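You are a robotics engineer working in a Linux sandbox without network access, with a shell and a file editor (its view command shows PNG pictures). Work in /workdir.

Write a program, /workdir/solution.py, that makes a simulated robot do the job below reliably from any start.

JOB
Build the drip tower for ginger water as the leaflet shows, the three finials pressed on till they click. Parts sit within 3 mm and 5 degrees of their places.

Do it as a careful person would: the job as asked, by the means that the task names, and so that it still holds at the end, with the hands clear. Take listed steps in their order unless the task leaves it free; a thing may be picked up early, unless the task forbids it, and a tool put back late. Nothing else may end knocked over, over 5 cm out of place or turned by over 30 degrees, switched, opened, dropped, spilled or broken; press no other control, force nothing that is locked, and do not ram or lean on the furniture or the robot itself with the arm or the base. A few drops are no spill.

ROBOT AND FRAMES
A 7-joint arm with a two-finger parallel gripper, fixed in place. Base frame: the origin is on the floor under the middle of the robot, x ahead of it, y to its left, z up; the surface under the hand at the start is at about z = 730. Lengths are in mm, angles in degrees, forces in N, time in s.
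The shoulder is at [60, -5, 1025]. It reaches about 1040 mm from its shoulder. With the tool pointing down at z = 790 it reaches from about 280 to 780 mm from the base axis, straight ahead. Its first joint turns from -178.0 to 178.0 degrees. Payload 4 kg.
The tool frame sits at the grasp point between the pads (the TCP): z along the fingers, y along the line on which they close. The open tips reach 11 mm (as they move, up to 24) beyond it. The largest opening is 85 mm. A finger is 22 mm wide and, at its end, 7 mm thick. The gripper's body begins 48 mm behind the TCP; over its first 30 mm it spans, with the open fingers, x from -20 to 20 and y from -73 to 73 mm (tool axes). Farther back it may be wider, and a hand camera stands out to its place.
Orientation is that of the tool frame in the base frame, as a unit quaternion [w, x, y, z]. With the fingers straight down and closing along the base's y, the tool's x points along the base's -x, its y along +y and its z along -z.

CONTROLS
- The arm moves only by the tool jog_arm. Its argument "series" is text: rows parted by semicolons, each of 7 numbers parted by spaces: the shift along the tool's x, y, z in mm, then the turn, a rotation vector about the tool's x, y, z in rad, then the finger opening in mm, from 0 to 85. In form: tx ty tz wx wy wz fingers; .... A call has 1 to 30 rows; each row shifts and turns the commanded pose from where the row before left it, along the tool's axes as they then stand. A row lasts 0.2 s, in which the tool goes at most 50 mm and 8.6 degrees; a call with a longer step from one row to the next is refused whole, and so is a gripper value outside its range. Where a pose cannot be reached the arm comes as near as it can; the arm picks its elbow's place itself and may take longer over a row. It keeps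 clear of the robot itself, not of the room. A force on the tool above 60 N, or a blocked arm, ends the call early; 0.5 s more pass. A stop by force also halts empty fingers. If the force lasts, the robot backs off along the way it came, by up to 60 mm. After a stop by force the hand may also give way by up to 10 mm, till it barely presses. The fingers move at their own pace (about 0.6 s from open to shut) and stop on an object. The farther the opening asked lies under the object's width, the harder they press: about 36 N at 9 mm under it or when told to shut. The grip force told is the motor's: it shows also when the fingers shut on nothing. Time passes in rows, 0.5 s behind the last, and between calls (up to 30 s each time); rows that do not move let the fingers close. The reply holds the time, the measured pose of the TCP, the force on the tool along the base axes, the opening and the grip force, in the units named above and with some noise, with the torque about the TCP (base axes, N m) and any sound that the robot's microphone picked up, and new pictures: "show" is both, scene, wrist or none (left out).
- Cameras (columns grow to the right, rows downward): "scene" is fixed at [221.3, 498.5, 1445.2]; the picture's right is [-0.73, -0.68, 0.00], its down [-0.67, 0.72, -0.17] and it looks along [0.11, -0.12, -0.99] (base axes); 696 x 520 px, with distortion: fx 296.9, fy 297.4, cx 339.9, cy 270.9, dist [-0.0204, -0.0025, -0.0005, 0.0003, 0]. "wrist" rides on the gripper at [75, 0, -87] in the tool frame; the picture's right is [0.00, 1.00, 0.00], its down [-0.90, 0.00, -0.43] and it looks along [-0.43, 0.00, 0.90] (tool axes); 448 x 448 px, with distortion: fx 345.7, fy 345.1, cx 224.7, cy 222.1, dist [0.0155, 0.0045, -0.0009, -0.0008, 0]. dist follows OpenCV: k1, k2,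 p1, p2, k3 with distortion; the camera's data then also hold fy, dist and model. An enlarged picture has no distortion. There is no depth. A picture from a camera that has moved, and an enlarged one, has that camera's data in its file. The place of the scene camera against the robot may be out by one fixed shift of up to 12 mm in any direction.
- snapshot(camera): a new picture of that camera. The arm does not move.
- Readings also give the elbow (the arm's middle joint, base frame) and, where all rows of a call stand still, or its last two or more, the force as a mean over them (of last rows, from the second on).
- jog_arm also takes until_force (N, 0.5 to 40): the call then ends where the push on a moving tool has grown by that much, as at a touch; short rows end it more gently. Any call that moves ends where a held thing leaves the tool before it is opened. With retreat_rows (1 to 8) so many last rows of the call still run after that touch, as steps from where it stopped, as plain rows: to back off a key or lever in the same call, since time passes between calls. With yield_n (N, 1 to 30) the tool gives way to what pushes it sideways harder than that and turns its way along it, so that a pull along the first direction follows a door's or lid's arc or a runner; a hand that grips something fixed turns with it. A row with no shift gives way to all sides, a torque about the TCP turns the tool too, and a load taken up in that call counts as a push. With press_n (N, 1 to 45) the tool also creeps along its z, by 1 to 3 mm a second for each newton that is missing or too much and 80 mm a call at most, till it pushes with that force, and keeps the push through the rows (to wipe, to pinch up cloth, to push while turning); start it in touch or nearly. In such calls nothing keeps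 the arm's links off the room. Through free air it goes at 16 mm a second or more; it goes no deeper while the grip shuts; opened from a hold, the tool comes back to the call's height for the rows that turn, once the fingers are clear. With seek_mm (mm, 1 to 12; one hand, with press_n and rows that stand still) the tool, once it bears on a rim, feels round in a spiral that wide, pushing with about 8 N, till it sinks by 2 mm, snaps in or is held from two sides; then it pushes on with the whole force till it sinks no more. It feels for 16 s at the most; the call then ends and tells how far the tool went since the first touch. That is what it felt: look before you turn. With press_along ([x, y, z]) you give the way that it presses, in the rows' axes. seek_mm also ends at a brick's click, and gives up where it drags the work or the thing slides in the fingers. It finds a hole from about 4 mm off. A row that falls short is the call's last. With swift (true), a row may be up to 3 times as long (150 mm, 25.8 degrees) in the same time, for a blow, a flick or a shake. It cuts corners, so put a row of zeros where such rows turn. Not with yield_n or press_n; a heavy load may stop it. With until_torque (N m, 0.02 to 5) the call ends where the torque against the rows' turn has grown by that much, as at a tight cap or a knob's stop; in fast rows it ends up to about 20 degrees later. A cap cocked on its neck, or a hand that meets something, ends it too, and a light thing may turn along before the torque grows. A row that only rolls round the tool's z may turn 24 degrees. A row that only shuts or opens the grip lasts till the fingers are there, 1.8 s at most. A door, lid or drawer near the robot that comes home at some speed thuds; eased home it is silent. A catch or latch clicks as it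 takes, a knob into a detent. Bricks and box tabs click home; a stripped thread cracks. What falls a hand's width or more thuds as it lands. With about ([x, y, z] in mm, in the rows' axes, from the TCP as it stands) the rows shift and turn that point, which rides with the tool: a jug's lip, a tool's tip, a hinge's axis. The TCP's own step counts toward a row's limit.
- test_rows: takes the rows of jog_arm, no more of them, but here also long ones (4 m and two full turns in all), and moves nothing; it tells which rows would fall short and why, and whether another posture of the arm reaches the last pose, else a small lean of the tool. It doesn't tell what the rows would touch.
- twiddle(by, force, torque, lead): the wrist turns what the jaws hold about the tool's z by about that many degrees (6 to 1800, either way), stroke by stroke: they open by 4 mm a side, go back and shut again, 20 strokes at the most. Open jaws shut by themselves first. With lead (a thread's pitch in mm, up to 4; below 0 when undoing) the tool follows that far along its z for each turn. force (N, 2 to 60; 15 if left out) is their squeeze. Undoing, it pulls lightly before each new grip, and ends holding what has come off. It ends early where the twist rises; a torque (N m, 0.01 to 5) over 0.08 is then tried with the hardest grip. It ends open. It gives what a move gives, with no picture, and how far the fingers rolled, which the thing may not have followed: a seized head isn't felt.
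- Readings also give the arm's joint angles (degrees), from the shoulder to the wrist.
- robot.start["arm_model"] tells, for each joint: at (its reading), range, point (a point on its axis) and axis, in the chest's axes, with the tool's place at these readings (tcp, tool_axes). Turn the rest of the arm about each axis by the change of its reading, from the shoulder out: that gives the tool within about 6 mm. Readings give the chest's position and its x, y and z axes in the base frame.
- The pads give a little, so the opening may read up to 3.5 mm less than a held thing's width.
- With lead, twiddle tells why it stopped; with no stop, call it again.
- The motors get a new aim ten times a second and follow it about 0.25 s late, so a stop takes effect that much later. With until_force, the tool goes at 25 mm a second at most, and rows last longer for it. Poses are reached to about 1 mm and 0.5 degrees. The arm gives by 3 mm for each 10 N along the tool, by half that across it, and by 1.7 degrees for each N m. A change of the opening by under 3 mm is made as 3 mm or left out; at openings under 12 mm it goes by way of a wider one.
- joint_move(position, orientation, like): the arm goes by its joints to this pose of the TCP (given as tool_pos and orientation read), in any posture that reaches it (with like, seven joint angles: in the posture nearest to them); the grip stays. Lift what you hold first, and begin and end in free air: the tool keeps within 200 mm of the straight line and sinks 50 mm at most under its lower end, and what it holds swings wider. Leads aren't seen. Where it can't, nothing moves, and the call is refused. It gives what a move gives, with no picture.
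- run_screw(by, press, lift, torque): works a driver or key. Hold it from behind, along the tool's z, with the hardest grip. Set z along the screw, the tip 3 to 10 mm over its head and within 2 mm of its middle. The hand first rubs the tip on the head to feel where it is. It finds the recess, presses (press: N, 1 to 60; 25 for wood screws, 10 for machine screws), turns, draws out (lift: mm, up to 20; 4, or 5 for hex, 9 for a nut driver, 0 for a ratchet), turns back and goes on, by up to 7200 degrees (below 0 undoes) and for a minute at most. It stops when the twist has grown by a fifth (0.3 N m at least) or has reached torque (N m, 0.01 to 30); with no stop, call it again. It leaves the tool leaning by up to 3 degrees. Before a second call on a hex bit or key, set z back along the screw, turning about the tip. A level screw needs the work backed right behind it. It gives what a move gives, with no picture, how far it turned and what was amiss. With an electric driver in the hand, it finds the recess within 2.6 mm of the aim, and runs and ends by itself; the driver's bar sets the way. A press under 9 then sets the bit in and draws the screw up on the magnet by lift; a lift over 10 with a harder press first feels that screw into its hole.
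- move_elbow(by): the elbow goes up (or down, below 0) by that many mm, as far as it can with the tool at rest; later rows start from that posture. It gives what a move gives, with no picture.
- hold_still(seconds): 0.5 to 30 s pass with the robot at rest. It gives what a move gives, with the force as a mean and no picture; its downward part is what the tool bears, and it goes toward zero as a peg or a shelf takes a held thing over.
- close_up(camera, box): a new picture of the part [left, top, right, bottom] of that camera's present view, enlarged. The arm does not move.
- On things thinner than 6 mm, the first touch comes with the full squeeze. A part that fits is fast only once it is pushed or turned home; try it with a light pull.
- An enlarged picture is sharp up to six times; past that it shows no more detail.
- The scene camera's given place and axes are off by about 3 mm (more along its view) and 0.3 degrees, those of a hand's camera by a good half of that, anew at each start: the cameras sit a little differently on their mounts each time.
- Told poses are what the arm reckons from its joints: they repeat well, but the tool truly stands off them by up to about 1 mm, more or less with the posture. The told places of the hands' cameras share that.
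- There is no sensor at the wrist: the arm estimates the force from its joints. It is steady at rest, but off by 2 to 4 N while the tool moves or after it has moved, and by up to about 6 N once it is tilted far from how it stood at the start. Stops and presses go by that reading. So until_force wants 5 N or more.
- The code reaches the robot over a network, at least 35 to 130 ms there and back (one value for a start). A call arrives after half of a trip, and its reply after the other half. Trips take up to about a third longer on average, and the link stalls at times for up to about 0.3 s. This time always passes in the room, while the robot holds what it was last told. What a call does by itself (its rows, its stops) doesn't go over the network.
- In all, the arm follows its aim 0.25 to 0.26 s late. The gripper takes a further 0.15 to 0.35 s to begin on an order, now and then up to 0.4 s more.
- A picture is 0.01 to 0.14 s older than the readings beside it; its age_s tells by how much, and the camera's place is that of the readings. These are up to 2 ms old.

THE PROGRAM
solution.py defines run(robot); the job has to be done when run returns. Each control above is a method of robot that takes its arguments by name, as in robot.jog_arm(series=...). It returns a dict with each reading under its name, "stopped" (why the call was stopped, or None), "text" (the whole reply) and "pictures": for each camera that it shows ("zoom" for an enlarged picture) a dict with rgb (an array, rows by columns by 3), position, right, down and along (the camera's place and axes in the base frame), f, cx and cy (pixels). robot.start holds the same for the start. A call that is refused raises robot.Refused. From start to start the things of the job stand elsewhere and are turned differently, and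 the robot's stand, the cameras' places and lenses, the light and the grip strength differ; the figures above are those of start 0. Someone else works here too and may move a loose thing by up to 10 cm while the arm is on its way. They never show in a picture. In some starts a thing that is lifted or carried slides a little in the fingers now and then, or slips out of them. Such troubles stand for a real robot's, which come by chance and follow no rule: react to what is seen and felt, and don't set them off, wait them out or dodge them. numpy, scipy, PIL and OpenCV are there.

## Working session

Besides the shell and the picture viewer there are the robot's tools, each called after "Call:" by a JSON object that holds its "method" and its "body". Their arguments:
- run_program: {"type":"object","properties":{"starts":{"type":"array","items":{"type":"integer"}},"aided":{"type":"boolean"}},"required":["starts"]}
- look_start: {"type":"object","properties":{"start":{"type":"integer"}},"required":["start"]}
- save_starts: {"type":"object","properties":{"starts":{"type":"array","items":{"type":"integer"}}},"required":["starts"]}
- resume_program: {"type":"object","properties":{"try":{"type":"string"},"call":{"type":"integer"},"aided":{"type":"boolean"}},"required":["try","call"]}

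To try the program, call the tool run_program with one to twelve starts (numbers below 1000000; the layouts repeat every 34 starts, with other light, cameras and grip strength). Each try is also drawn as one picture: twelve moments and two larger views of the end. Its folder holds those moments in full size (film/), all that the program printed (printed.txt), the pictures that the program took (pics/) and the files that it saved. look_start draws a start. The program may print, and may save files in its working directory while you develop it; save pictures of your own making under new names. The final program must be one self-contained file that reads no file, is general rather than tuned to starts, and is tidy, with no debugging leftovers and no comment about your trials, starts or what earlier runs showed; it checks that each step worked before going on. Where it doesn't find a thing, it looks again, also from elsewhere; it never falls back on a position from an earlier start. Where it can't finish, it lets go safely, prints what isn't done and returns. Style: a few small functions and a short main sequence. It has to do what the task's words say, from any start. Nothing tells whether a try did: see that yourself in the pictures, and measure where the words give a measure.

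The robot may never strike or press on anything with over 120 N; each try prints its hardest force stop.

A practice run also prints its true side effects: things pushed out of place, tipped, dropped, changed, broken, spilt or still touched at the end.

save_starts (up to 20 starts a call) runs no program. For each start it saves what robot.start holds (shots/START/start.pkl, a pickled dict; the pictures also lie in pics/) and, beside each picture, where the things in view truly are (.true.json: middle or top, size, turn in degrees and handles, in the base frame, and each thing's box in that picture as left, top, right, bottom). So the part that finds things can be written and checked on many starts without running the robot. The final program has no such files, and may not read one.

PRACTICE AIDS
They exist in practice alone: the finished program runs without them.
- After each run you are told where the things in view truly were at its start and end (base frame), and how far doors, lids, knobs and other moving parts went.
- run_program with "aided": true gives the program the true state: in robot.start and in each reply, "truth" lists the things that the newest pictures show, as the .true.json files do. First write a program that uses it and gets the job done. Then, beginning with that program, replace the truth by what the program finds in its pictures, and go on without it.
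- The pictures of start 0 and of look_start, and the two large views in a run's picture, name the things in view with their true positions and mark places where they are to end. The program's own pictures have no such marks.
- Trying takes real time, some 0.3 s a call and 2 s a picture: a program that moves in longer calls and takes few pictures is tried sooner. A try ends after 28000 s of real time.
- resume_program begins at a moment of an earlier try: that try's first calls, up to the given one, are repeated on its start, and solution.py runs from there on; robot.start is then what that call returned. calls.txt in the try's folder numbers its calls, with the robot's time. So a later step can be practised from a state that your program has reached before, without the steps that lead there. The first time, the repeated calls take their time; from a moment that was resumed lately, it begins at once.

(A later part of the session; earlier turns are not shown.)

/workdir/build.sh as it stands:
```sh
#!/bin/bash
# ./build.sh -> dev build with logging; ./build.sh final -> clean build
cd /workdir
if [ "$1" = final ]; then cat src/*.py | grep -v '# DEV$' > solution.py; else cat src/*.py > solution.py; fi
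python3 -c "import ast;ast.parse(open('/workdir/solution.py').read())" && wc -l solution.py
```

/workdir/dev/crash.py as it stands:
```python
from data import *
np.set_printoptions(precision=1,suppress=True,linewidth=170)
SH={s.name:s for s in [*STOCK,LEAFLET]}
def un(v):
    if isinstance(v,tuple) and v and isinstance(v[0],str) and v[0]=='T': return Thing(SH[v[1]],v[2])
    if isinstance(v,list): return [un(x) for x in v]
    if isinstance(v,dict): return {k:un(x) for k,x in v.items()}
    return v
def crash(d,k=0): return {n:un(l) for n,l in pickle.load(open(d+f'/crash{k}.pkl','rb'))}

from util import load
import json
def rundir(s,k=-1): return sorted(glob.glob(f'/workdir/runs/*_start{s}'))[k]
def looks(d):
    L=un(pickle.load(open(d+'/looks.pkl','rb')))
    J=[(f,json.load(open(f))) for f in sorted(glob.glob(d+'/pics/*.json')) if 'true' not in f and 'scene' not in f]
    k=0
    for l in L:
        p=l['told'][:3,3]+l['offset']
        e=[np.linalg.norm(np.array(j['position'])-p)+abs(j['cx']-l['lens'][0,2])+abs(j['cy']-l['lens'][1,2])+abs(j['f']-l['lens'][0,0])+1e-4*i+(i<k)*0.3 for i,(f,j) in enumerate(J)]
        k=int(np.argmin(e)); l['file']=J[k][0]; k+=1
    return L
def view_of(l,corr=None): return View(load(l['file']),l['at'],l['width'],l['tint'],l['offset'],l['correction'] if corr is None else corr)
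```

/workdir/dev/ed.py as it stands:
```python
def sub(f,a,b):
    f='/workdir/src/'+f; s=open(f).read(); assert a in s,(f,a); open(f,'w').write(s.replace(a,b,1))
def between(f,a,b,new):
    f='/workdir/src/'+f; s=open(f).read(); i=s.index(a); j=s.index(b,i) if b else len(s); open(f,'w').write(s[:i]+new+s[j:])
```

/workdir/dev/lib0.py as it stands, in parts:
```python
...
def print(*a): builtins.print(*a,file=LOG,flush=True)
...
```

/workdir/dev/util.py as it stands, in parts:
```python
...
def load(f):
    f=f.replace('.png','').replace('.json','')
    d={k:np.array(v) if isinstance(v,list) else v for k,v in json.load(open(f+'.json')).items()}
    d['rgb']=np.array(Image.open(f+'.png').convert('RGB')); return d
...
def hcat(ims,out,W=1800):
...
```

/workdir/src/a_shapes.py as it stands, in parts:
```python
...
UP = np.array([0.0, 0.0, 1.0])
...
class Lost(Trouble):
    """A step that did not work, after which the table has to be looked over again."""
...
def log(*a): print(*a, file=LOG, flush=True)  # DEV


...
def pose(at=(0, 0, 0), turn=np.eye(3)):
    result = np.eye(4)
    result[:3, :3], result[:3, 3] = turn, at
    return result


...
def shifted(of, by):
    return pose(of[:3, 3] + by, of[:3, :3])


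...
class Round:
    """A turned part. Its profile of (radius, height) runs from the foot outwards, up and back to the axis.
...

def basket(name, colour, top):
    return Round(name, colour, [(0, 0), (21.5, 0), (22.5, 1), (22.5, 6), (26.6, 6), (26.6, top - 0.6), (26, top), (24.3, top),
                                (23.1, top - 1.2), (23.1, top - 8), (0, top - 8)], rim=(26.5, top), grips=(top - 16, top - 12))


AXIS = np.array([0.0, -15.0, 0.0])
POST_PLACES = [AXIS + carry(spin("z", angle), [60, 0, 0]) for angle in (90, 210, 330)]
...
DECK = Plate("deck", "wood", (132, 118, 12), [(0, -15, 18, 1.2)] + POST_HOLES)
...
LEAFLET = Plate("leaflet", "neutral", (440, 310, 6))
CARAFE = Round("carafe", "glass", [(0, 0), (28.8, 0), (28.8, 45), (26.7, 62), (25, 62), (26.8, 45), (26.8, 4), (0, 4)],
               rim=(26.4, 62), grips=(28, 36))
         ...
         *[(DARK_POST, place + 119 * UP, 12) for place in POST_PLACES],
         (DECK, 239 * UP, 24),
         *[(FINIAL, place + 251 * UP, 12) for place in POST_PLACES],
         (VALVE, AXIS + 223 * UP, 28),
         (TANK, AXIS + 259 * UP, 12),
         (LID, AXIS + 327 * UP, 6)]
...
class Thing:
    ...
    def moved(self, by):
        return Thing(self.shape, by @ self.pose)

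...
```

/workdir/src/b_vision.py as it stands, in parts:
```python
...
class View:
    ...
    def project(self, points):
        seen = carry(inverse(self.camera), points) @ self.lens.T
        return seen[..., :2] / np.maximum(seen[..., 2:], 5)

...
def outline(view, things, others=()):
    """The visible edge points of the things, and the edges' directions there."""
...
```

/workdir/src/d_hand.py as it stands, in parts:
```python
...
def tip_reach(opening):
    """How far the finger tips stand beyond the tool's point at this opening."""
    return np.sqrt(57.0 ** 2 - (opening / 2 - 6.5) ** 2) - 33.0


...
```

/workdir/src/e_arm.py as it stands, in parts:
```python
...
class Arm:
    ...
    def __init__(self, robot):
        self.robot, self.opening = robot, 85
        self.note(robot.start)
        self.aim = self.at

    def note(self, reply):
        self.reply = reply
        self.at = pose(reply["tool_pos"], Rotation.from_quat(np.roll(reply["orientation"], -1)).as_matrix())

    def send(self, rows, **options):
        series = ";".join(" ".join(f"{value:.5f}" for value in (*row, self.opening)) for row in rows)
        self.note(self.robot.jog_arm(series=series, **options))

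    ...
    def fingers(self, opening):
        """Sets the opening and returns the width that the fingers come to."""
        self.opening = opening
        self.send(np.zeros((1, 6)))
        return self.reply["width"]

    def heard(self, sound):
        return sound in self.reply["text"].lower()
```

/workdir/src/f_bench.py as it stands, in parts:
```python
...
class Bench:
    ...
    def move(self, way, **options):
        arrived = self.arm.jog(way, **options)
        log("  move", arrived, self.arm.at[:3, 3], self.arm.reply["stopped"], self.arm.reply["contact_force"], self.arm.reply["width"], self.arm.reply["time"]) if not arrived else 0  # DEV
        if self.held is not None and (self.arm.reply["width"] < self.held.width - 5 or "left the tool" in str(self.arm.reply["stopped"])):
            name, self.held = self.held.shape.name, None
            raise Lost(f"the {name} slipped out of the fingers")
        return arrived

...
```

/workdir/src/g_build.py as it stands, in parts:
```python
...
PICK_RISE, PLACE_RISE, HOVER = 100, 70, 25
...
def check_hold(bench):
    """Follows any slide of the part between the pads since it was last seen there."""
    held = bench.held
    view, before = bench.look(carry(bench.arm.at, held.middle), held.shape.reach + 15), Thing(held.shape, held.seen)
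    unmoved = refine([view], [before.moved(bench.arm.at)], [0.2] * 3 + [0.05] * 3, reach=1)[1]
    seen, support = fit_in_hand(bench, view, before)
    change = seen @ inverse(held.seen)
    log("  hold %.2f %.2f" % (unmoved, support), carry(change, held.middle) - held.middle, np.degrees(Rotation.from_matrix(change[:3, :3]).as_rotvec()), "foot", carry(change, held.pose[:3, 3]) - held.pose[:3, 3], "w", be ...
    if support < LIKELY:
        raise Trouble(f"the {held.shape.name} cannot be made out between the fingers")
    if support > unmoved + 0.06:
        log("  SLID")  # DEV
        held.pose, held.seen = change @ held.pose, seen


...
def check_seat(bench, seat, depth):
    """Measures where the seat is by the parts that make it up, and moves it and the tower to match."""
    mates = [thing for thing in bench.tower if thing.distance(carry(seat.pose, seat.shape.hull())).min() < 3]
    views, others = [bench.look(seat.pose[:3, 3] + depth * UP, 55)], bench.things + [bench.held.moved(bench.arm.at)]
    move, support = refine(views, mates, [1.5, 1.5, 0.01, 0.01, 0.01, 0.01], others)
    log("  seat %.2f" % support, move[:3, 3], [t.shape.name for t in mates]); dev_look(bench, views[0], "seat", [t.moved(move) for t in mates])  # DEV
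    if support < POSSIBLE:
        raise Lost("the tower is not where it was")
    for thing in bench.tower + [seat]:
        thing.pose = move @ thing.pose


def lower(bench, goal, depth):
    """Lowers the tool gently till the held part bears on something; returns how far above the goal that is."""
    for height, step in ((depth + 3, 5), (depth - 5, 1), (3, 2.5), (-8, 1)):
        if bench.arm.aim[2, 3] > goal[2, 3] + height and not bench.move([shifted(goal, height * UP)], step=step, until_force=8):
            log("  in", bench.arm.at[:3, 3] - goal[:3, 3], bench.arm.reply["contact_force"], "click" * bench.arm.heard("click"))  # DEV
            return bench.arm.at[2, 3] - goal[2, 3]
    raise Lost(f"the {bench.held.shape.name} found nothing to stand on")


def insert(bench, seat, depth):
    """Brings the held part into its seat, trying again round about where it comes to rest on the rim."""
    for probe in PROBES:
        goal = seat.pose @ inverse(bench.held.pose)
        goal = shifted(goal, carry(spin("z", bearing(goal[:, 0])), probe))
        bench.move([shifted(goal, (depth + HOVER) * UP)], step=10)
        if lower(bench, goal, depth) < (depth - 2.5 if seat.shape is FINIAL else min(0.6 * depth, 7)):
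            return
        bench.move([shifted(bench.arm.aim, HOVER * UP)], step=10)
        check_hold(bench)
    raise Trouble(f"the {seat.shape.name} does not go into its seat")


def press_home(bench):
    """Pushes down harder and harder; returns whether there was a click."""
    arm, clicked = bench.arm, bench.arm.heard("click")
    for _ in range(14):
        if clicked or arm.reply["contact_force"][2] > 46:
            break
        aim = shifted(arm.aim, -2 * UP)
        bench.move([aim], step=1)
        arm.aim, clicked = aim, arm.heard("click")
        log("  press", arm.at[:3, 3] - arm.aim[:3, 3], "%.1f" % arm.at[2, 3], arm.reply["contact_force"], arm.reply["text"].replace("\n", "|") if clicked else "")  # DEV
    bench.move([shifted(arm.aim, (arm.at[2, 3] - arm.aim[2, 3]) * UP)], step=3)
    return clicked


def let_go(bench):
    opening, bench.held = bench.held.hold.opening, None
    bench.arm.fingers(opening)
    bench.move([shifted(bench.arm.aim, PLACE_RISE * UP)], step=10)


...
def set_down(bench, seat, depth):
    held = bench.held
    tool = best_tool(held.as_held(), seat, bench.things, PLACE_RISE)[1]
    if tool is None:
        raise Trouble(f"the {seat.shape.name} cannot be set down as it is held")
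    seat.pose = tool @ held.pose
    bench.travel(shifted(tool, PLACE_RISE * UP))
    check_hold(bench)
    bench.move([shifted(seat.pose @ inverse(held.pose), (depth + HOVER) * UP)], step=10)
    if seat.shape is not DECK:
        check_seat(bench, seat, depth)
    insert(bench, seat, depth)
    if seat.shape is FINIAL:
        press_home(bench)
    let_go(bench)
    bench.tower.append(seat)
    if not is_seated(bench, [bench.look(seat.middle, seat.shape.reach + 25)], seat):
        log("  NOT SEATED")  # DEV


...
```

```bash
cd /workdir/dev && python3 - <<'E'
from ed import *
between('a_shapes.py','def basket(','AXIS =','''def basket(name, colour, top):
    return Round(name, colour, [(0, 0), (21.9, 0), (22.9, 1), (22.9, 6), (27.05, 6), (27.05, top - 0.6), (26.5, top), (24.7, top),
                                (23.5, top - 1.2), (23.5, top - 8), (0, top - 8)], rim=(27, top), grips=(top - 16, top - 12))


''')
between('a_shapes.py','CARAFE =','RING =','''CARAFE = Round("carafe", "glass", [(0, 0), (29.1, 0), (29.1, 45), (27, 62), (25.2, 62), (27, 45), (27, 4), (0, 4)],
               rim=(26.6, 62), grips=(28, 36))
PALE_POST = Round("pale post", "wood", [(0, 0), (4, 0), (5, 1), (5, 14), (9, 14), (9, 99), (5, 99), (5, 122), (4, 123), (0, 123)],
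                  rim=(9, 99), grips=(70, 82, 55))
DARK_POST = Round("dark post", "wood", [(0, 0), (9, 0), (9, 122), (5, 122), (5, 143), (4, 144), (0, 144)],
                  rim=(9, 122), grips=(93, 105, 78))
FUNNEL = Round("funnel", "neutral", [(0, 0), (4, 0), (17.4, 18), (17.4, 28), (27.05, 28), (27.05, 55.4), (26.5, 56), (24.7, 56),
                                     (23.5, 54.8), (23.5, 32), (0, 32)], rim=(27, 56), grips=(35, 42))
FILTER = Round("filter disc", "neutral", [(0, 0), (22.5, 0), (22.5, 2.5), (6.4, 2.5), (6.4, 16), (5.4, 17), (0, 17)],
               rim=(22.5, 2.5), grips=(10,))
GINGER = basket("ginger basket", "magenta", 34)
CUMIN = basket("cumin basket", "green", 26)
LEMON = basket("lemon peel basket", "gold", 26)
FINIAL = Round("finial", "gold", [(0, 0), (10.5, 0), (10.5, 12), (9.7, 15.5), (7.4, 18.9), (4, 21.2), (0, 22)], rim=(10.5, 13), grips=(4, 7))
VALVE = Round("valve", "gold", [(0, 0), (2.5, 0), (17.4, 18.5), (17.4, 28), (20.9, 28), (20.9, 47.4), (20.3, 48), (11.9, 48),
                                (10.6, 46.7), (10.6, 34), (0, 34)], rim=(20.8, 48), grips=(32, 37))
TANK = Round("tank", "glass", [(0, 0), (9.7, 0), (9.7, 12), (23, 12), (28.9, 18), (28.9, 74), (25.8, 74), (25.8, 18), (0, 18)],
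             rim=(28.9, 74), grips=(44, 54))
LID = Round("lid", "wood", [(0, 0), (24, 0), (25, 1), (25, 6), (29.3, 6), (29.3, 14), (8, 14), (10.9, 25), (8.2, 28), (0, 28)],
            rim=(29.3, 14), grips=(17, 20))
''')
sub('a_shapes.py','''(DECK, 239 * UP, 24),
         *[(FINIAL, place + 251 * UP, 12) for place in POST_PLACES],
         (VALVE, AXIS + 223 * UP, 28),
         (TANK, AXIS + 259 * UP, 12),''','''(DECK, 241 * UP, 22),
         *[(FINIAL, place + 253 * UP, 10) for place in POST_PLACES],
         (VALVE, AXIS + 225 * UP, 28),
         (TANK, AXIS + 261 * UP, 12),''')
sub('e_arm.py','self.robot, self.opening = robot, 85','self.robot, self.opening, self.snaps = robot, 85, 0')
sub('e_arm.py','''        self.reply = reply
''','''        self.reply = reply
        self.snaps += any(sound in str(reply.get("heard")) for sound in ("snap", "click"))
        log("  HEARD", reply["heard"], reply["time"]) if reply.get("heard") else 0  # DEV
''')
between('e_arm.py','''

    def heard(''',None,'\n')
sub('g_build.py','.min() < 3]','.min() < 25]')
between('g_build.py','def lower(','def insert(','''def lower(bench, goal, depth):
    """Lowers the tool gently till it bears on something; returns how far above the goal that is."""
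    for height, step in ((depth + 3, 5), (depth - 5, 1), (3, 2.5), (-10, 1)):
        if bench.arm.aim[2, 3] > goal[2, 3] + height and not bench.move([shifted(goal, height * UP)], step=step, until_force=8):
            log("  in", bench.arm.at[:3, 3] - goal[:3, 3], bench.arm.reply["contact_force"], bench.arm.reply["stopped"] is None)  # DEV
            return bench.arm.at[2, 3] - goal[2, 3]
    raise Lost("nothing was felt where the seat should be")


''')
sub('g_build.py','(depth - 2.5 if seat.shape is FINIAL else min(0.6 * depth, 7))','min(0.6 * depth, 7)')
between('g_build.py','def press_home(','def let_go(','''def press_home(bench, finial):
    """Presses a finial down with the shut finger tips, harder and harder till it snaps on; returns whether it did."""
    arm, snaps = bench.arm, bench.arm.snaps
    arm.fingers(0)
    centre = finial.pose[:3, 3] + (FINIAL.height - FINIAL.radius) * UP
    goal = pose(centre, arm.aim[:3, :3]) @ pose(-(FINIAL.radius + tip_reach(0)) * UP)
    bench.move([shifted(goal, HOVER * UP)], step=10)
    lower(bench, goal, 3)
    start = arm.aim
    for push in range(3, 50, 3):
        if arm.snaps > snaps or arm.reply["contact_force"][2] > 50 or np.linalg.norm(arm.at[:3, 3] - start[:3, 3]) > 6:
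            break
        arm.send([np.r_[-1.5 * start[2, :3], 0, 0, 0]] * 2)
        arm.aim = shifted(start, -push * UP)
    log("  pressed", arm.at[:3, 3] - goal[:3, 3], arm.at[2, 3] - arm.aim[2, 3], arm.reply["contact_force"], arm.snaps > snaps)  # DEV
    bench.move([start, shifted(start, PLACE_RISE * UP)], step=10)
    return arm.snaps > snaps


''')
sub('g_build.py','''    if seat.shape is FINIAL:
        press_home(bench)
    let_go(bench)
''','''    let_go(bench)
    if seat.shape is FINIAL and bench.arm.snaps == snaps:
        press_home(bench, seat)
''')
sub('g_build.py','''    held = bench.held
    tool = best''','''    held, snaps = bench.held, bench.arm.snaps
    tool = best''')
sub('f_bench.py','''if not arrived else 0''','''if not arrived and "until_force" not in options else 0''')
E
cd ..; ./build.sh; python3 - <<'E'
import json,glob,numpy as np
for s in range(34):
    d=json.load(open(glob.glob(f'/workdir/shots/{s}/pics/*scene*.true.json')[0])); d=d if isinstance(d,list) else list(d.values())[0]
    b=[t for t in d if t['name']=='tower base']
    print(s,[(round(np.hypot(t['centre'][0]-60,t['centre'][1])),round(t['yaw'])) for t in b],end='; ')
E
```

```text
1283 solution.pyTraceback (most recent call last):
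  File "<stdin>", line 4, in <module>
TypeError: 'float' object is not iterable
```

Call:
{"method": "run_program", "body": {"starts": [0,16,17]}}

```text
start 0: the program ran to its end; ended at 2247 s after 1326 calls; force stops 0; side effects: none; picture: runs/023_start0/film.png
truly, at the start (base frame, mm): tower base middle [487.0, 382.0, 741.0], turned -44.0 degrees; pale post middle [132.0, 520.0, 811.0], turned -43.0 degrees; dark post middle [175.0, 565.0, 814.0], turned -43.0 degrees; pale post middle [169.0, 485.0, 811.0], turned -43.0 degrees; dark post middle [211.0, 530.0, 814.0], turned -43.0 degrees; pale post middle [205.0, 451.0, 811.0], turned -43.0 degrees; dark post middle [248.0, 496.0, 814.0], turned -43.0 degrees; tower deck middle [221.0, 763.0, 743.0], turned 69.0 degrees; tower deck middle [377.0, 619.0, 748.0], turned 119.0 degrees; ginger basket middle [587.0, 178.0, 747.0], turned -171.0 degrees; cumin basket middle [690.0, -31.0, 743.0], turned 148.0 degrees; lemon peel basket middle [690.0, 420.0, 743.0], turned 160.0 degrees; carafe middle [433.0, 242.0, 761.0], turned -66.0 degrees; drip funnel middle [218.0, 356.0, 751.0], turned -127.0 degrees; filter disc middle [830.0, 316.0, 738.0], turned 18.0 degrees; drip valve middle [121.0, 632.0, 754.0], turned 156.0 degrees
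truly, at the end (base frame, mm): tower base middle [487.0, 382.0, 741.0], turned -44.0 degrees; pale post middle [419.0, 385.0, 799.0], turned -88.0 degrees; dark post middle [418.0, 385.0, 921.0], turned -87.0 degrees; dark post middle [494.0, 313.0, 921.0], turned -87.0 degrees; tower deck middle [488.0, 382.0, 977.0], turned -43.0 degrees; tower deck middle [488.0, 382.0, 843.0], turned -44.0 degrees; drip funnel middle [478.0, 371.0, 849.0], turned 81.0 degrees; drip valve middle [478.0, 370.0, 979.0], turned -56.0 degrees; water tank middle [478.0, 371.0, 1027.0], turned -24.0 degrees; tank lid middle [479.0, 371.0, 1071.0], turned 20.0 degrees; finial middle [519.0, 415.0, 994.0], turned -21.0 degrees; finial middle [494.0, 313.0, 994.0], turned 70.0 degrees; finial middle [418.0, 385.0, 994.0], turned 65.0 degrees
Trying again: no funnel is to be seen.
Trying again: no grip on the funnel leaves the hand room.
Trying again: the deck cannot be made out between the fingers.
Trying again: the deck cannot be made out between the fingers.
Trying again: the deck is not where it was.
Trying again: the deck cannot be made out between the fingers.
Trying again: the valve slipped out of the fingers.
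Trying again: the valve slipped out of the fingers.
Trying again: no valve is to be seen.
Trying again: no valve is to be seen.
Trying again: the valve slipped out of the fingers.
Trying again: the lid slipped out of the fingers.
The drip tower is built.

start 16: the program ran to its end; ended at 1109 s after 717 calls; force stops 0; side effects: none; picture: runs/023_start16/film.png
truly, at the start (base frame, mm): tower base middle [536.0, 217.0, 741.0], turned -50.0 degrees; pale post middle [189.0, 338.0, 811.0], turned -45.0 degrees; dark post middle [233.0, 382.0, 814.0], turned -45.0 degrees; pale post middle [225.0, 303.0, 811.0], turned -45.0 degrees; dark post middle [269.0, 347.0, 814.0], turned -45.0 degrees; pale post middle [260.0, 267.0, 811.0], turned -45.0 degrees; dark post middle [304.0, 311.0, 814.0], turned -45.0 degrees; tower deck middle [307.0, 566.0, 745.0], turned -111.0 degrees; tower deck middle [447.0, 406.0, 748.0], turned -49.0 degrees; ginger basket middle [429.0, 43.0, 747.0], turned -156.0 degrees; cumin basket middle [841.0, 131.0, 743.0], turned 43.0 degrees; lemon peel basket middle [777.0, 70.0, 743.0], turned 145.0 degrees; carafe middle [680.0, 301.0, 761.0], turned -86.0 degrees; drip funnel middle [100.0, 410.0, 758.0], turned 79.0 degrees; filter disc middle [608.0, -91.0, 738.0], turned 106.0 degrees; drip valve middle [251.0, 168.0, 754.0], turned 98.0 degrees
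truly, at the end (base frame, mm): tower base middle [536.0, 217.0, 741.0], turned -50.0 degrees; pale post middle [571.0, 246.0, 799.0], turned -111.0 degrees; dark post middle [571.0, 246.0, 921.0], turned -112.0 degrees; pale post middle [468.0, 228.0, 799.0], turned -110.0 degrees; dark post middle [468.0, 228.0, 921.0], turned -111.0 degrees; tower deck middle [537.0, 217.0, 977.0], turned -50.0 degrees; tower deck middle [537.0, 217.0, 843.0], turned -51.0 degrees; ginger basket middle [525.0, 207.0, 888.0], turned -132.0 degrees; cumin basket middle [526.0, 207.0, 912.0], turned 52.0 degrees; carafe middle [526.0, 208.0, 779.0], turned -91.0 degrees; drip funnel middle [525.0, 207.0, 849.0], turned 13.0 degrees; drip valve middle [525.0, 208.0, 979.0], turned 77.0 degrees; water tank middle [526.0, 208.0, 1027.0], turned 57.0 degrees; tank lid middle [526.0, 208.0, 1071.0], turned -68.0 degrees; finial middle [468.0, 228.0, 994.0], turned 49.0 degrees; finial middle [536.0, 149.0, 994.0], turned -167.0 degrees
Trying again: the tank is not where it was.
The drip tower is built.

start 17: the program ran to its end; ended at 1065 s after 649 calls; force stops 0; side effects: drip ginger is still touched; picture: runs/023_start17/film.png
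truly, at the start (base frame, mm): tower base middle [809.0, 94.0, 741.0], turned -142.0 degrees; pale post middle [179.0, 393.0, 811.0], turned -44.0 degrees; dark post middle [222.0, 438.0, 814.0], turned -44.0 degrees; pale post middle [214.0, 358.0, 811.0], turned -44.0 degrees; dark post middle [258.0, 403.0, 814.0], turned -44.0 degrees; pale post middle [250.0, 323.0, 811.0], turned -44.0 degrees; dark post middle [294.0, 368.0, 814.0], turned -44.0 degrees; tower deck middle [276.0, 598.0, 743.0], turned -57.0 degrees; tower deck middle [448.0, 439.0, 748.0], turned 50.0 degrees; ginger basket middle [643.0, 30.0, 747.0], turned 140.0 degrees; cumin basket middle [440.0, 128.0, 743.0], turned -141.0 degrees; lemon peel basket middle [822.0, -99.0, 743.0], turned -170.0 degrees; carafe middle [319.0, 154.0, 761.0], turned -63.0 degrees; drip funnel middle [133.0, 448.0, 758.0], turned 45.0 degrees; filter disc middle [688.0, -125.0, 738.0], turned -69.0 degrees; drip valve middle [608.0, 298.0, 754.0], turned -145.0 degrees
truly, at the end (base frame, mm): tower base middle [809.0, 94.0, 741.0], turned -142.0 degrees; pale post middle [740.0, 98.0, 799.0], turned -110.0 degrees; dark post middle [222.0, 438.0, 814.0], turned -44.0 degrees; pale post middle [822.0, 161.0, 799.0], turned -96.0 degrees; dark post middle [258.0, 403.0, 814.0], turned -44.0 degrees; pale post middle [836.0, 59.0, 799.0], turned -127.0 degrees; dark post middle [294.0, 368.0, 814.0], turned -44.0 degrees; tower deck middle [809.0, 94.0, 843.0], turned -143.0 degrees; tower deck middle [448.0, 439.0, 748.0], turned 50.0 degrees; ginger basket middle [798.0, 106.0, 958.0], turned 116.0 degrees; cumin basket middle [414.0, 134.0, 743.0], turned -145.0 degrees; lemon peel basket middle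 [822.0, -99.0, 743.0], turned -170.0 degrees; carafe middle [801.0, 106.0, 779.0], turned -161.0 degrees; drip funnel middle [576.0, 92.0, 751.0], turned 161.0 degrees; filter disc middle [467.0, 127.0, 739.0], turned 95.0 degrees; drip valve middle [608.0, 298.0, 754.0], turned -145.0 degrees
Trying again: the fingers met something by the ginger basket.
Trying again: nothing was felt where the seat should be.
Trying again: nothing was felt where the seat should be.
Trying again: nothing was felt where the seat should be.
Trying again: nothing was felt where the seat should be.
Trying again: nothing was felt where the seat should be.
Not in place: ginger basket, cumin basket, lemon peel basket, dark post, dark post, dark post, deck, finial, finial, finial, valve, tank, lid
```

```bash
cd /workdir && sed -n '/== funnel/,$p' runs/023_start17/log.txt | cut -c1-230 | head -75
```

```text
== funnel 349.2
plan cost 1.7 ('slant 16 w 54', array([ 4.2,  0. , 61.5]), array([132.4, 448.2, 758. ]))
  sight 0.75 [ 0.6 -0.1  0. ] t0.0
  sight 0.74 [0.  0.1 0. ] t0.0
  sight 0.76 [0.2 0.1 0. ] t0.0
  width 54.1 54 [-0.   0.1  1.1]
  base 0.76 [ 0.   0.  -0.3] [ 0.1 -0.2  0. ]
  hold 0.74 0.74 [ 0.1 -0.2 -0.2] [-0.  -0.2 -0. ] foot [-0.  -0.2 -0.3] w 54.1
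  hold 0.75 0.75 [-0.2  0.2 -0.2] [ 0. -0.  0.] foot [-0.2  0.2 -0.2] w 54.1
  seat 0.61 [ 0.1  0.2 -0. ] ['carafe', 'deck']
  in [-0.1 -0.1  0.1] [-0.7, 0.3, 0.3] False
  placed 0.72 [0.1 0.1 1.1] t0.3
== filter disc 397.5
plan cost 10.4 ('slant 16 w 14', array([ 5.2,  0. , 33.3]), array([ 687.4, -124.1,  738.5]))
  sight 0.85 [ 0.3 -1.   0. ] t0.0
  sight 0.83 [ 0.1 -0.   0. ] t0.0
  sight 0.74 [ 0.1 -0.1  0. ] t0.0
  width 12.9 14 [-0.1  0.7  0.2]
  base 0.82 [ 0.5  0.3 -0.9] [-0.  -0.7 -0. ]
  hold 0.85 0.85 [-0.1  0.  -0.1] [0. 0. 0.] foot [-0.1  0.  -0.1] w 12.9
  hold 0.81 0.81 [-0.1  0.1 -0.1] [-0.  -0.3 -0. ] foot [-0.1  0.1 -0.2] w 12.9
  seat 0.67 [-0.1  0.1 -0. ] ['deck', 'funnel']
  in [ 0.2  0.  -0.1] [-2.1, 0.3, 1.2] False
  placed 0.18 [0.2 0.3 0.1] t0.2
  NOT SEATED
== ginger basket 436.3
plan cost 1.1 ('slant 16 w 54', array([ 4.2,  0. , 37.5]), array([643.4,  31.1, 747. ]))
  sight 0.38 [-0.3 -0.9  0. ] t0.0
TROUBLE the fingers met something by the ginger basket 449.5 [639.5  30.  821.6]
  HEARD thud 457.7
found
found cumin basket 0.52 [415. 134. 730.] t0|
found
found
plan cost 1.7 ('slant 16 w 54', array([ 4.2,  0. , 37.5]), array([643.1,  30.2, 747. ]))
  sight 0.76 [ 4.2 -0.3  0. ] t0.0
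  sight 0.73 [ 0.9 -0.3  0. ] t0.0
  sight 0.67 [-0.2  0.1  0. ] t0.0
  width 53.6 54 [-0.  -0.3  0.7]
  base 0.77 [ 0.9  0.4 -0.6] [0.2 0.3 0.1]
  hold 0.78 0.78 [-0.  -0.1  0.2] [ 0.1 -0.3  0. ] foot [-0.1 -0.1  0.2] w 53.6
  hold 0.76 0.76 [ 0.2 -0.3  0. ] [-0.1 -0.2 -0. ] foot [ 0.1 -0.3  0. ] w 53.6
  seat 0.30 [ 0.3 -0.1 -0. ] ['deck', 'funnel', 'filter disc']
TROUBLE nothing was felt where the seat should be 550.6 [794.2 104.8 897.8]
  in [-0.1  0.3  0.2] [-0.5, 0.9, 0.6] False
found
found
found
found
plan cost 1.7 ('slant 16 w 54', array([ 4.2,  0. , 37.5]), array([648. ,  29.7, 747. ]))
  sight 0.78 [-0.2  1.2  0. ] t0.0
  sight 0.76 [0.2 0.1 0. ] t0.0
  sight 0.71 [0.  0.3 0. ] t0.0
  width 54.1 54 [-0.4  1.   0.3]
  base 0.81 [ 0.5 -0.1 -0.6] [-0.   0.1 -0. ]
  hold 0.80 0.80 [ 0.2 -0.6 -0.2] [-0.1 -0.2 -0. ] foot [ 0.1 -0.6 -0.3] w 54.1
  hold 0.78 0.78 [0.3 0.4 0.4] [-0.1 -0.2 -0. ] foot [0.3 0.4 0.4] w 54.1
  seat 0.30 [-0.1  0.1 -0. ] ['deck', 'funnel', 'filter disc']
TROUBLE nothing was felt where the seat should be 674.4 [795.3 105.3 899.2]
  in [ 0.6 -0.5  0.2] [-0.8, 0.5, -0.8] False
found
found
found
found
plan cost 2.5 ('slant 16 w 54', array([ 4.2,  0. , 37.5]), array([648. ,  31.3, 747. ]))
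  sight 0.77 [ 1.3 -1.1  0. ] t0.0
  sight 0.75 [ 0.  -0.1  0. ] t0.0
  sight 0.76 [-0. -0.  0.] t0.0
  width 54.1 54 [ 1.2 -0.8  0.7]
  base 0.81 [ 0.3  0.  -0.4] [0.1 0.2 0. ]
  hold 0.80 0.81 [ 0.   0.1 -0.2] [ 0.  -0.1  0. ] foot [-0.   0.  -0.2] w 54.1
  hold 0.77 0.78 [ 0.2  0.  -0.3] [-0.1 -0.3 -0. ] foot [ 0.1  0.1 -0.3] w 54.1
  seat 0.29 [-0.7 -0.3 -0. ] ['deck', 'funnel', 'filter disc']
TROUBLE nothing was felt where the seat should be 803.2 [794.2 104.8 898.4]
  in [ 2.  -0.2 -0.3] [-0.5, 1.2, -0.5] False
```

View /workdir/runs/023_start17/film.png

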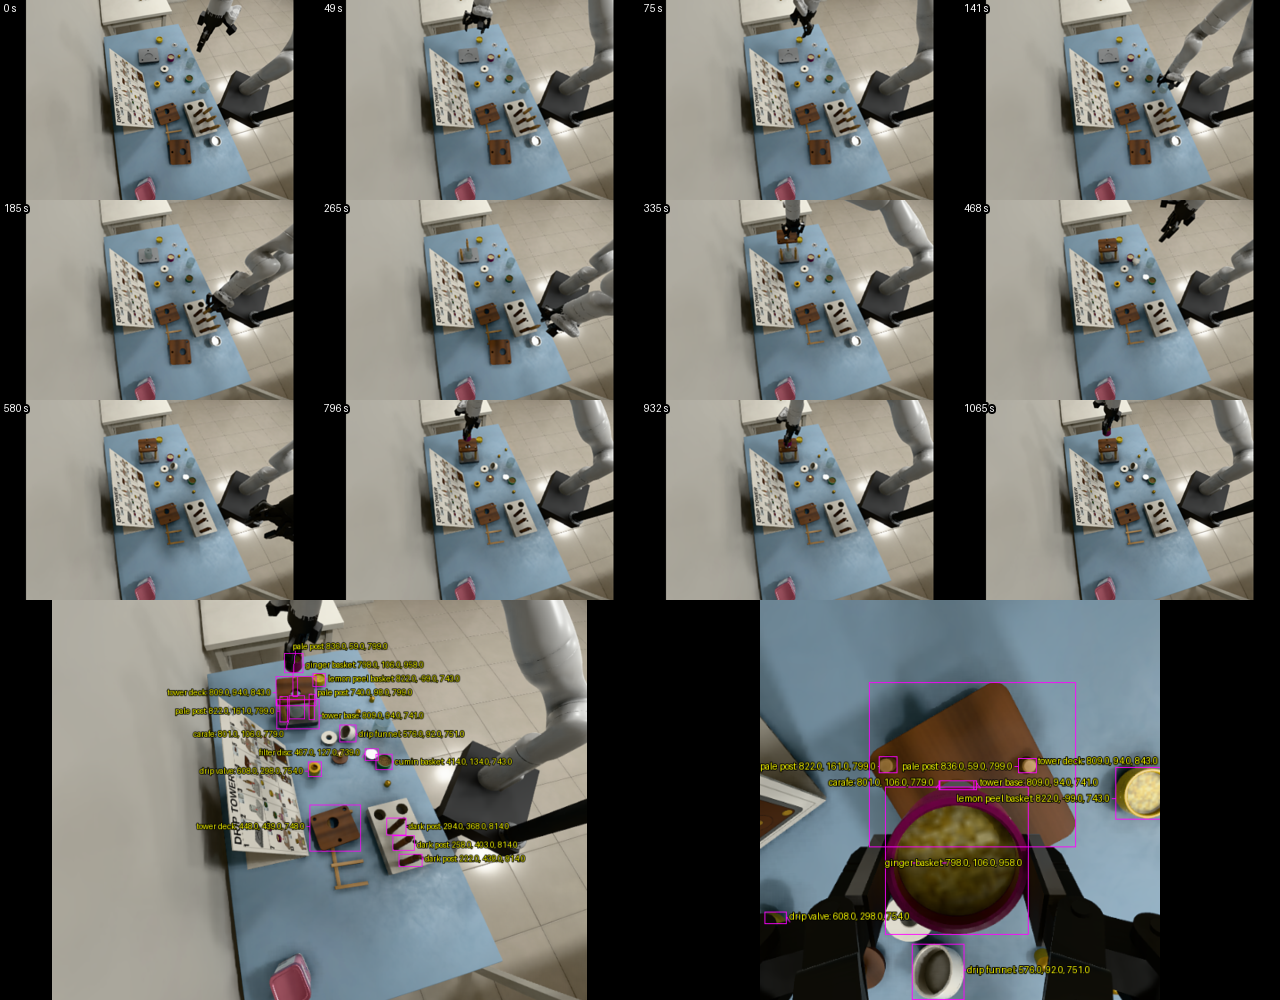

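```bash
cd /workdir && cat > dev/lg.sh <<'E'
#!/bin/bash
# lg.sh START [from] [to] : compact log
d=$(ls -d /workdir/runs/*_start$1 | tail -1)
sed -n "/${2:-.}/,/${3:-NEVER}/p" $d/log.txt | grep -v '^found$' | sed 's/np.float64//g; s/array//g; s/  */ /g; s/-0\. /0 /g' | cut -c1-${W:-170}
E
chmod +x dev/lg.sh; dev/lg.sh 0 "^found base" "== carafe" | head -20; dev/lg.sh 0 "== funnel" "== filter"; dev/lg.sh 0 "== valve"; cd dev; cat > t11.py <<'E'
from crash import *
# t11.py START tag name [t0 t1]: overlays
L=looks(rundir(sys.argv[1])); t0,t1=float(sys.argv[2]),float(sys.argv[3]); ims=[]
from PIL import ImageDraw
S=int(sys.argv[4]) if len(sys.argv)>4 else 400
for l in L:
    if t0<=l['time']<=t1:
        v=view_of(l); v.rgb=255*(v.rgb/255)**0.7; v.free0=v.free
        ex=l['extra'] if isinstance(l['extra'],list) else [l['extra']]
        if l['tag'] in('base','hold'): ex=[e.moved(l['at']) for e in ex]
        im=Image.fromarray(v.rgb.clip(0,255).astype('u1')).resize((S,S),Image.LANCZOS); D=ImageDraw.Draw(im); k=S/v.rgb.shape[1]
        for x,y in (v.project(outline(v,ex)[0])+.5)*k-.5: D.rectangle([x,y,x+1,y+1],fill=(0,255,0))
        D.text((3,3),'%s %.0f'%(l['tag'],l['time']),fill='red'); ims.append(im)
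hcat(ims,'../v/a.png',1640)
E
rm -f ../v/a.png; python3 t11.py 17 425 448
```

```text
found base 0.56 [489. 382. 730.] t0|
calibrate [-1.1 2.9 -3.6 0.3 -0.3 -0.1 -2.1 -1.4 0.2] cost 14.6 5
found rack 0.80 [217. 486. 730.] t0| deck 0.72 [376. 620. 740.] t0| deck 0.71 [221. 764. 737.] t7|
 inspected cumin basket 0.50 [690.8 -30.8 743. ] [('cumin basket', (0.77)), ('lemon peel basket', (0.08)), ('lemon peel basket', (0.08)), ('valve', (0.3)), ('lid', (0.14)
 inspected lid 0.31 [728. 235. 744.] [('ring', (0.06)), ('finial', (0.29)), ('lid', (0.69))]
found cumin basket 0.77 [689. -31. 730.] t0| finial 0.70 [638. 27. 730.] t0| lid 0.69 [728. 234. 730.] t0| filter disc 0.67 [831. 318. 730.] t0| valve 0.66 [121. 632. 730
 inspected carafe 0.40 [433.1 242.3 761. ] [('carafe', (0.52))]
 inspected tank 0.29 [789.9 105.8 767. ] [('tank', (0.44)), ('carafe', (0.27))]
found carafe 0.52 [433. 242. 730.] t0| tank 0.44 [789. 104. 730.] t0|
 inspected funnel 0.27 [316.7 472.1 749. ] [('funnel', (0.2))]
plan cost 0.0 ('slant 0 w 58', ([0 , 0. , 47.3]), ([433. , 241.6, 761. ]))
 sight 0.50 [ 0.1 -0.4 0. ] t0.0
 sight 0.50 [-1.1 -0.4 0. ] t0.0
 sight 0.42 [-0.9 -0.9 0. ] t0.0
 width 55.9 58 [ 0.3 0. -0.6]
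 base 0.56 [ 1.1 0.6 -1.4] [0 0.3 0 ]
 hold 0.59 0.60 [ 0.3 0 0.2] [ 0.1 0 0 ] foot [ 0.3 -0.1 0.2] w 55.9
 hold 0.55 0.57 [ 0.3 -0.3 -0.5] [ 0.2 0 0 ] foot [ 0.3 -0.3 -0.5] w 55.9
 seat 0.44 [ 0.4 0.1 0 ] ['base']
 in [-0.8 -0.5 -0.1] [-1.0, -1.3, 3.6] False
== funnel 388.4
TROUBLE no funnel is to be seen 388.4 [506.8 402.6 929. ]
 inspected lid 0.26 [728. 234.5 744. ] [('lid', (0.69))]
 inspected funnel 0.21 [209.5 354.2 758. ] [('funnel', (0.2))]
found lid 0.69 [727. 234. 730.] t0|
 inspected tank 0.28 [789.9 105. 767. ] [('tank', (0.44))]
 inspected tank 0.22 [213. 355.6 767. ] [('tank', (0.21)), ('tank', (0.17))]
found tank 0.44 [789. 104. 730.] t0|
 inspected funnel 0.36 [175.4 469.7 756.5] [('funnel', (0.22))]
 inspected funnel 0.36 [212.4 434.6 755.9] [('funnel', (0.26))]
found funnel 0.32 [152. 492. 758.] t93|
plan cost inf None
TROUBLE no grip on the funnel leaves the hand room 572.1 [196. 388. 939.5]
 inspected funnel 0.24 [214.3 355. 758. ] [('funnel', (0.2))]
 inspected tank 0.27 [790. 104.9 767. ] [('tank', (0.45))]
found tank 0.45 [789. 104. 730.] t0|
found funnel 0.55 [240. 367. 736.] t56|
plan cost 4.7 ('slant 24 w 54', ([ 8. , 0. , 59.8]), ([219.3, 357. , 751.7]))
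 sight 0.56 [-1.2 -0.9 0.8] t52.7
 sight 0.71 [-0.4 -0.2 0.1] t50.3
 sight 0.72 [0.3 0.3 0.2] t50.6
 width 53.2 54 [-0.2 0.4 1. ]
 base 0.74 [0. 0.7 0.3] [ 0.4 -0.3 0.2]
 hold 0.74 0.75 [ 0.4 0.5 -0.1] [0.2 0.1 0.1] foot [ 0.4 0.5 -0.1] w 53.2
 hold 0.74 0.74 [ 0.4 0 0.2] [0.1 0.1 0.1] foot [ 0.4 -0.1 0.3] w 53.2
 seat 0.74 [ 0.9 -1.1 0 ] ['carafe', 'deck']
 in [-0.3 -0.1 1.1] [0.7, -2.4, 2.8] False
 placed 0.68 [0.6 0.1 0.6] t0.2
== filter disc 726.3
== valve 1462.6
plan cost 0.4 ('slant 0 w 42', ([0 , 0. , 59.1]), ([121.1, 632.4, 754. ]))
 sight 0.57 [ 0.6 -1.5 0. ] t0.0
 sight 0.50 [-0.1 -0.6 0. ] t0.0
 sight 0.46 [ 0.2 -0.5 0. ] t0.0
 width 41.1 42 [ 0.1 -0.4 -0.9]
 base 0.67 [ 0.9 0.6 -1.7] [ 0.2 -0.5 0. ]
 move False [121.6 630.4 808.1] stopped in row 3: the held thing left the tool; the commanded pose is now the measured one [-1.0, -1.0, 2.5] 0.0 1481.5
TROUBLE the valve slipped out of the fingers 1481.5 [121.6 630.4 808.1]
found valve 0.65 [121. 632. 730.] t0|
plan cost 0.7 ('slant 0 w 42', ([0 , 0. , 59.1]), ([121.5, 631.8, 754. ]))
 sight 0.58 [-0.8 -1.4 0. ] t0.0
 sight 0.55 [-0.5 -0.1 0. ] t0.0
 sight 0.52 [-0.3 -0.1 0. ] t0.0
 width 42.0 42 [-0.2 -0.2 -0.8]
 base 0.68 [ 0.8 0.3 -1.3] [ 0.2 -0.1 0. ]
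 HEARD thud 1565.6
 move False [119.8 630.5 888.7] stopped in row 4: the held thing left the tool; the commanded pose is now the measured one [-0.4, -0.3, 1.4] 31.3 1565.6
TROUBLE the valve slipped out of the fingers 1565.6 [119.8 630.5 888.7]
 inspected valve 0.20 [100.5 641.1 754. ] [('valve', (0.19))]
 inspected tank 0.28 [790. 104.9 767. ] [('tank', (0.44))]
found tank 0.44 [789. 104. 730.] t0|
 inspected valve 0.25 [ 97.4 651.1 747.5] [('valve', (0.23))]
TROUBLE no valve is to be seen 1692.0 [ 95. 602.3 931.3]
 inspected valve 0.21 [ 91.9 635. 746.8] [('valve', (0.19))]
TROUBLE no valve is to be seen 1777.7 [ 90.2 585.7 930. ]
 inspected tank 0.29 [789.9 105.3 767. ] [('tank', (0.45))]
found tank 0.45 [789. 104. 730.] t0|
 inspected valve 0.45 [103.5 638.4 748.1] [('valve', (0.56))]
found valve 0.56 [126. 632. 744.] t71|
plan cost 6.3 ('slant 47 w 42', ([ 6.9, 0. , 57.6]), ([103.7, 636.9, 751.2]))
 sight 0.59 [-2.3 1.5 -0.7] t70.9
 sight 0.53 [0.6 0. 0.2] t71.6
 sight 0.44 [0 0.1 -0.4] t71.6
 width 42.0 42 [-0.2 -0.1 0.3]
 base 0.41 [0.1 0.4 0.3] [ 0.1 -0.2 0.1]
 move False [ 72.6 644. 855.2] stopped in row 5: the held thing left the tool; the commanded pose is now the measured one [-2.5, -1.3, 2.3] 0.0 1912.4
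TROUBLE the valve slipped out of the fingers 1912.4 [ 72.6 644. 855.2]
 inspected tank 0.28 [790.3 105.1 767. ] [('tank', (0.45))]
found tank 0.45 [789. 104. 730.] t0|
found valve 0.50 [ 76. 645. 742.] t74|
plan cost 12.8 ('slant 43 w 42', ([-9. , 0. , 56.5]), ([ 54. , 650.9, 748.3]))
 sight 0.60 [-0.9 -0.4 0.4] t71.9
 sight 0.58 [-0.9 -0.4 0.2] t71.8
 sight 0.60 [-0.3 -0.1 0. ] t71.8
 width 41.7 42 [2.2 0.1 1. ]
 base 0.60 [0 -0.1 0.1] [-0.1 0.1 0.1]
 hold 0.59 0.63 [ 0.6 -0.7 0. ] [-0.1 0.3 0.1] foot [ 0.6 -0.7 0 ] w 41.7
 hold 0.57 0.66 [ 0.3 -0.2 0.3] [-0.1 -0.8 0. ] foot [ 0. -0.2 0.5] w 40.8
 SLID
 seat 0.49 [1.4 0.8 0. ] ['lemon peel basket', 'deck']
 in [0. 0.5 1.7] [-1.3, 0.5, 4.1] False
 placed 0.57 [-0.5 0.4 2.2] t0.5
== tank 2058.5
plan cost 0.3 ('slant 8 w 58', ([ 2. , 0. , 63.1]), ([789.1, 104.1, 767. ]))
 sight 0.46 [ 0.1 -0.4 0. ] t0.0
 sight 0.44 [-0.4 -0.2 0. ] t0.0
 sight 0.42 [0. 0.1 0. ] t0.0
 width 57.6 58 [-0.1 0.2 0.4]
 base 0.41 [-0.2 0.6 -0.2] [ 0.2 -0.5 0. ]
 hold 0.21 0.39 [-1.9 0.1 15.3] [-0.1 0.4 0 ] foot [-1.6 0.2 15.3] w 57.1
 SLID
 hold 0.38 0.38 [ 0. 0. -0.6] [-0.3 0.2 0 ] foot [ 0.1 0.2 -0.6] w 57.1
 seat 0.41 [-1.1 -1.4 0 ] ['deck', 'finial', 'finial', 'finial', 'valve']
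 in [ 0.7 0.9 -1.1] [-0.5, -1.0, 3.7] False
 placed 0.51 [1.5 0.6 0.4] t0.1
== lid 2099.8
plan cost 0.7 ('slant 8 w 22', ([ 2.6, 0. , 43.6]), ([727.4, 233.7, 744. ]))
 sight 0.71 [-0.3 -0.4 0 ] t0.0
 sight 0.62 [ 0.2 -0.5 0 ] t0.0
 sight 0.57 [-0.1 0.2 0 ] t0.0
 width 21.6 22 [-0.8 0.4 1.2]
 base 0.63 [ 0. 0.4 -0.4] [0. 2.3 0. ]
 hold 0.64 0.65 [ 0. 0.4 -0.5] [ 0. -0.1 0. ] foot [ 0. 0.4 -0.5] w 21.6
 HEARD thud 2122.8
 move False [723.8 231.6 977.8] stopped in row 6: the held thing left the tool; the commanded pose is now the measured one [0.5, -1.7, 1.6] 0.0 2122.8
TROUBLE the lid slipped out of the fingers 2122.8 [723.8 231.6 977.8]
 inspected lid 0.35 [740.5 249. 744. ] [('lid', (0.69))]
found lid 0.69 [740. 248. 730.] t0|
plan cost 1.1 ('slant 8 w 22', ([ 2.6, 0. , 43.6]), ([739.9, 247.8, 744. ]))
 sight 0.67 [-0.4 -0.2 0 ] t0.0
 sight 0.60 [ 1.2 -0.4 0 ] t0.0
 sight 0.57 [-0.3 -0.2 0 ] t0.0
 width 21.6 22 [-0.3 -0.8 0.8]
 base 0.64 [ 0.3 0.4 -0.8] [0. 2.3 0. ]
 hold 0.65 0.66 [-0.3 0.1 0.4] [ 0. -0.1 0. ] foot [-0.3 0.1 0.4] w 21.6
 hold 0.62 0.63 [0 0.1 -0.3] [ 0.1 -0.4 0. ] foot [-0.1 0. -0.3] w 21.6
 seat 0.51 [ 1.4 0.5 0 ] ['tank']
 in [-0.3 0.5 -0.1] [-1.6, 0.3, 4.1] False
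 placed 0.72 [0.6 0.8 0.8] t2.0
```

View /workdir/v/a.png

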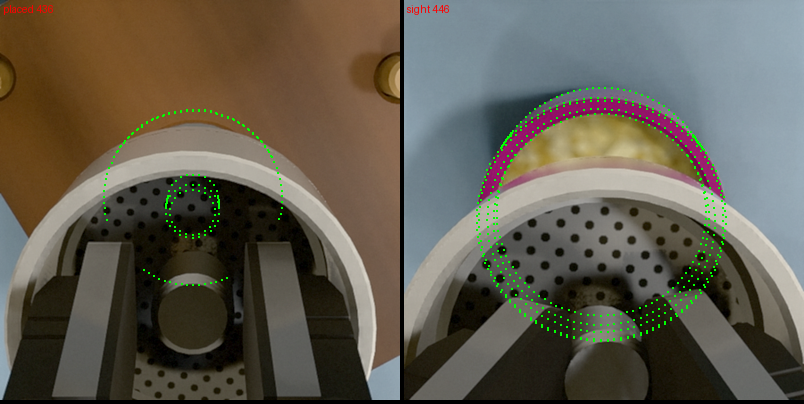

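```bash
cd /workdir && grep -n "== deck" runs/023_start0/log.txt; dev/lg.sh 0 | awk '/== deck/{n++} n==2' | sed '/== finial/q' | grep -v "inspected tank\|found tank"; cd dev; python3 - <<'E'
from crash import *
L=looks(rundir(0))
print([(l['tag'],round(l['time'])) for l in L if l['tag'] in('base','hold') and l['extra'].shape is DECK])
E
```

```text
60:== deck 345.2
193:== deck 1021.3
== deck 1021.3
plan cost 7.2 ('slant 19 w 60', ([-4.3, 28.9, 22.8]), ([220.4, 764. , 743.1]))
 sight 0.69 [ 0.5 -1.8 0. ] t6.4
 sight 0.70 [ 0.1 -0.4 0.4] t6.3
 sight 0.72 [-0.2 -0.1 0.5] t6.7
 width 58.8 60 [0.5 0.1 1.6]
 base 0.28 [0 0.4 -3.8] [0 -2.5 0.1]
 hold 0.07 0.11 [-2.1 0 -0.7] [0 1.4 0.1] foot [-2. 0 -0.6] w 56.4
TROUBLE the deck cannot be made out between the fingers 1045.0 [191.2 767.8 856.3]
 in [-1.3 -0.1 4.4] [-0.4, -2.2, 3.8] False
plan cost 10.2 ('slant 24 w 61', ([-5.6, 28.7, 23.2]), ([220.8, 761.7, 744.1]))
 sight 0.34 [-0.9 -7.7 1.3] t5.0
 sight 0.46 [-0.2 0.4 -0.3] t6.3
 sight 0.75 [ 1.4 1.7 -1.1] t6.8
 width 57.1 61 [ 0. -0.6 2. ]
 base 0.34 [ 8.9 0 -7. ] [-0.3 1.1 0.1]
 hold 0.29 0.32 [ 0.2 -0.1 -0.4] [-0.3 -0.4 0.2] foot [ 0.2 -0.1 -0.4] w 57.1
 hold 0.23 0.23 [ 0. -0.1 -0.1] [-0.2 0 0.3] foot [ 0. -0.1 -0.1] w 57.1
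TROUBLE the deck cannot be made out between the fingers 1097.1 [ 501.2 407.8 1067.4]
 in [ 0.4 0.5 -0.3] [0.3, -0.8, 2.7] False
plan cost 10.3 ('slant 19 w 60', ([-4.3, 28.9, 22.8]), ([221.2, 756.1, 744. ]))
 sight 0.70 [ 0.6 -7.5 -1.1] t6.3
 sight 0.07 [ 0.1 0 -0.7] t5.4
TROUBLE the deck is not where it was 1140.9 [193.2 761. 790. ]
found deck 0.65 [232. 804. 732.] t1|
plan cost 12.6 ('slant 19 w 30', ([ -5.7, -43.9, 27. ]), ([232.3, 804.1, 737.6]))
 sight 0.70 [-0.7 -0.8 -0.8] t0.8
 sight 0.67 [0. 0.8 0.5] t0.2
 sight 0.62 [0.3 0.1 0.1] t0.1
 width 28.7 30 [-0.7 0.8 0.1]
 base 0.37 [-0.2 0.7 1. ] [ 0.2 -0.1 0. ]
 hold 0.22 0.29 [-0.2 0.7 1.1] [ 0. -0.1 0.1] foot [-0.2 0.7 1.1] w 28.7
TROUBLE the deck cannot be made out between the fingers 1226.8 [263.9 774.7 859. ]
 in [-0.7 0.7 4.6] [0.7, -0.9, 3.3] False
plan cost 15.6 ('slant 18 w 30', ([ -5.7, -43.9, 27. ]), ([232. , 804.2, 737.4]))
 sight 0.66 [-6.9 -3.4 -0.6] t0.3
 sight 0.67 [-0.3 -0.9 -0.2] t0.8
 sight 0.66 [-0.2 0.1 0.7] t1.1
 width 29.6 30 [-0.4 -0.3 0.8]
 base 0.57 [-1.6 -0.3 -0.3] [ 0.3 0.1 -1.3]
 hold 0.58 0.59 [-0.2 0.1 0.2] [-0.1 0.1 -0.2] foot [-0.2 0.1 0.2] w 29.6
 hold 0.57 0.61 [-0.4 0.2 0 ] [ 0. -0.3 -0.3] foot [-0.4 0.2 0 ] w 29.6
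 in [-0.4 0.8 1. ] [0.8, 0.9, 3.2] False
 placed 0.66 [-1.1 2.3 -0.3] t0.2
== finial 1294.0
[('base', 362), ('hold', 366), ('hold', 374), ('base', 1041), ('hold', 1045), ('base', 1085), ('hold', 1089), ('hold', 1097), ('base', 1224), ('hold', 1227), ('base', 1268), ('hold', 1271), ('hold', 1279)]
```

```bash
cd /workdir/dev; rm -f ../v/a.png; python3 t11.py 0 1021 1141
```

```text
(no output)
```

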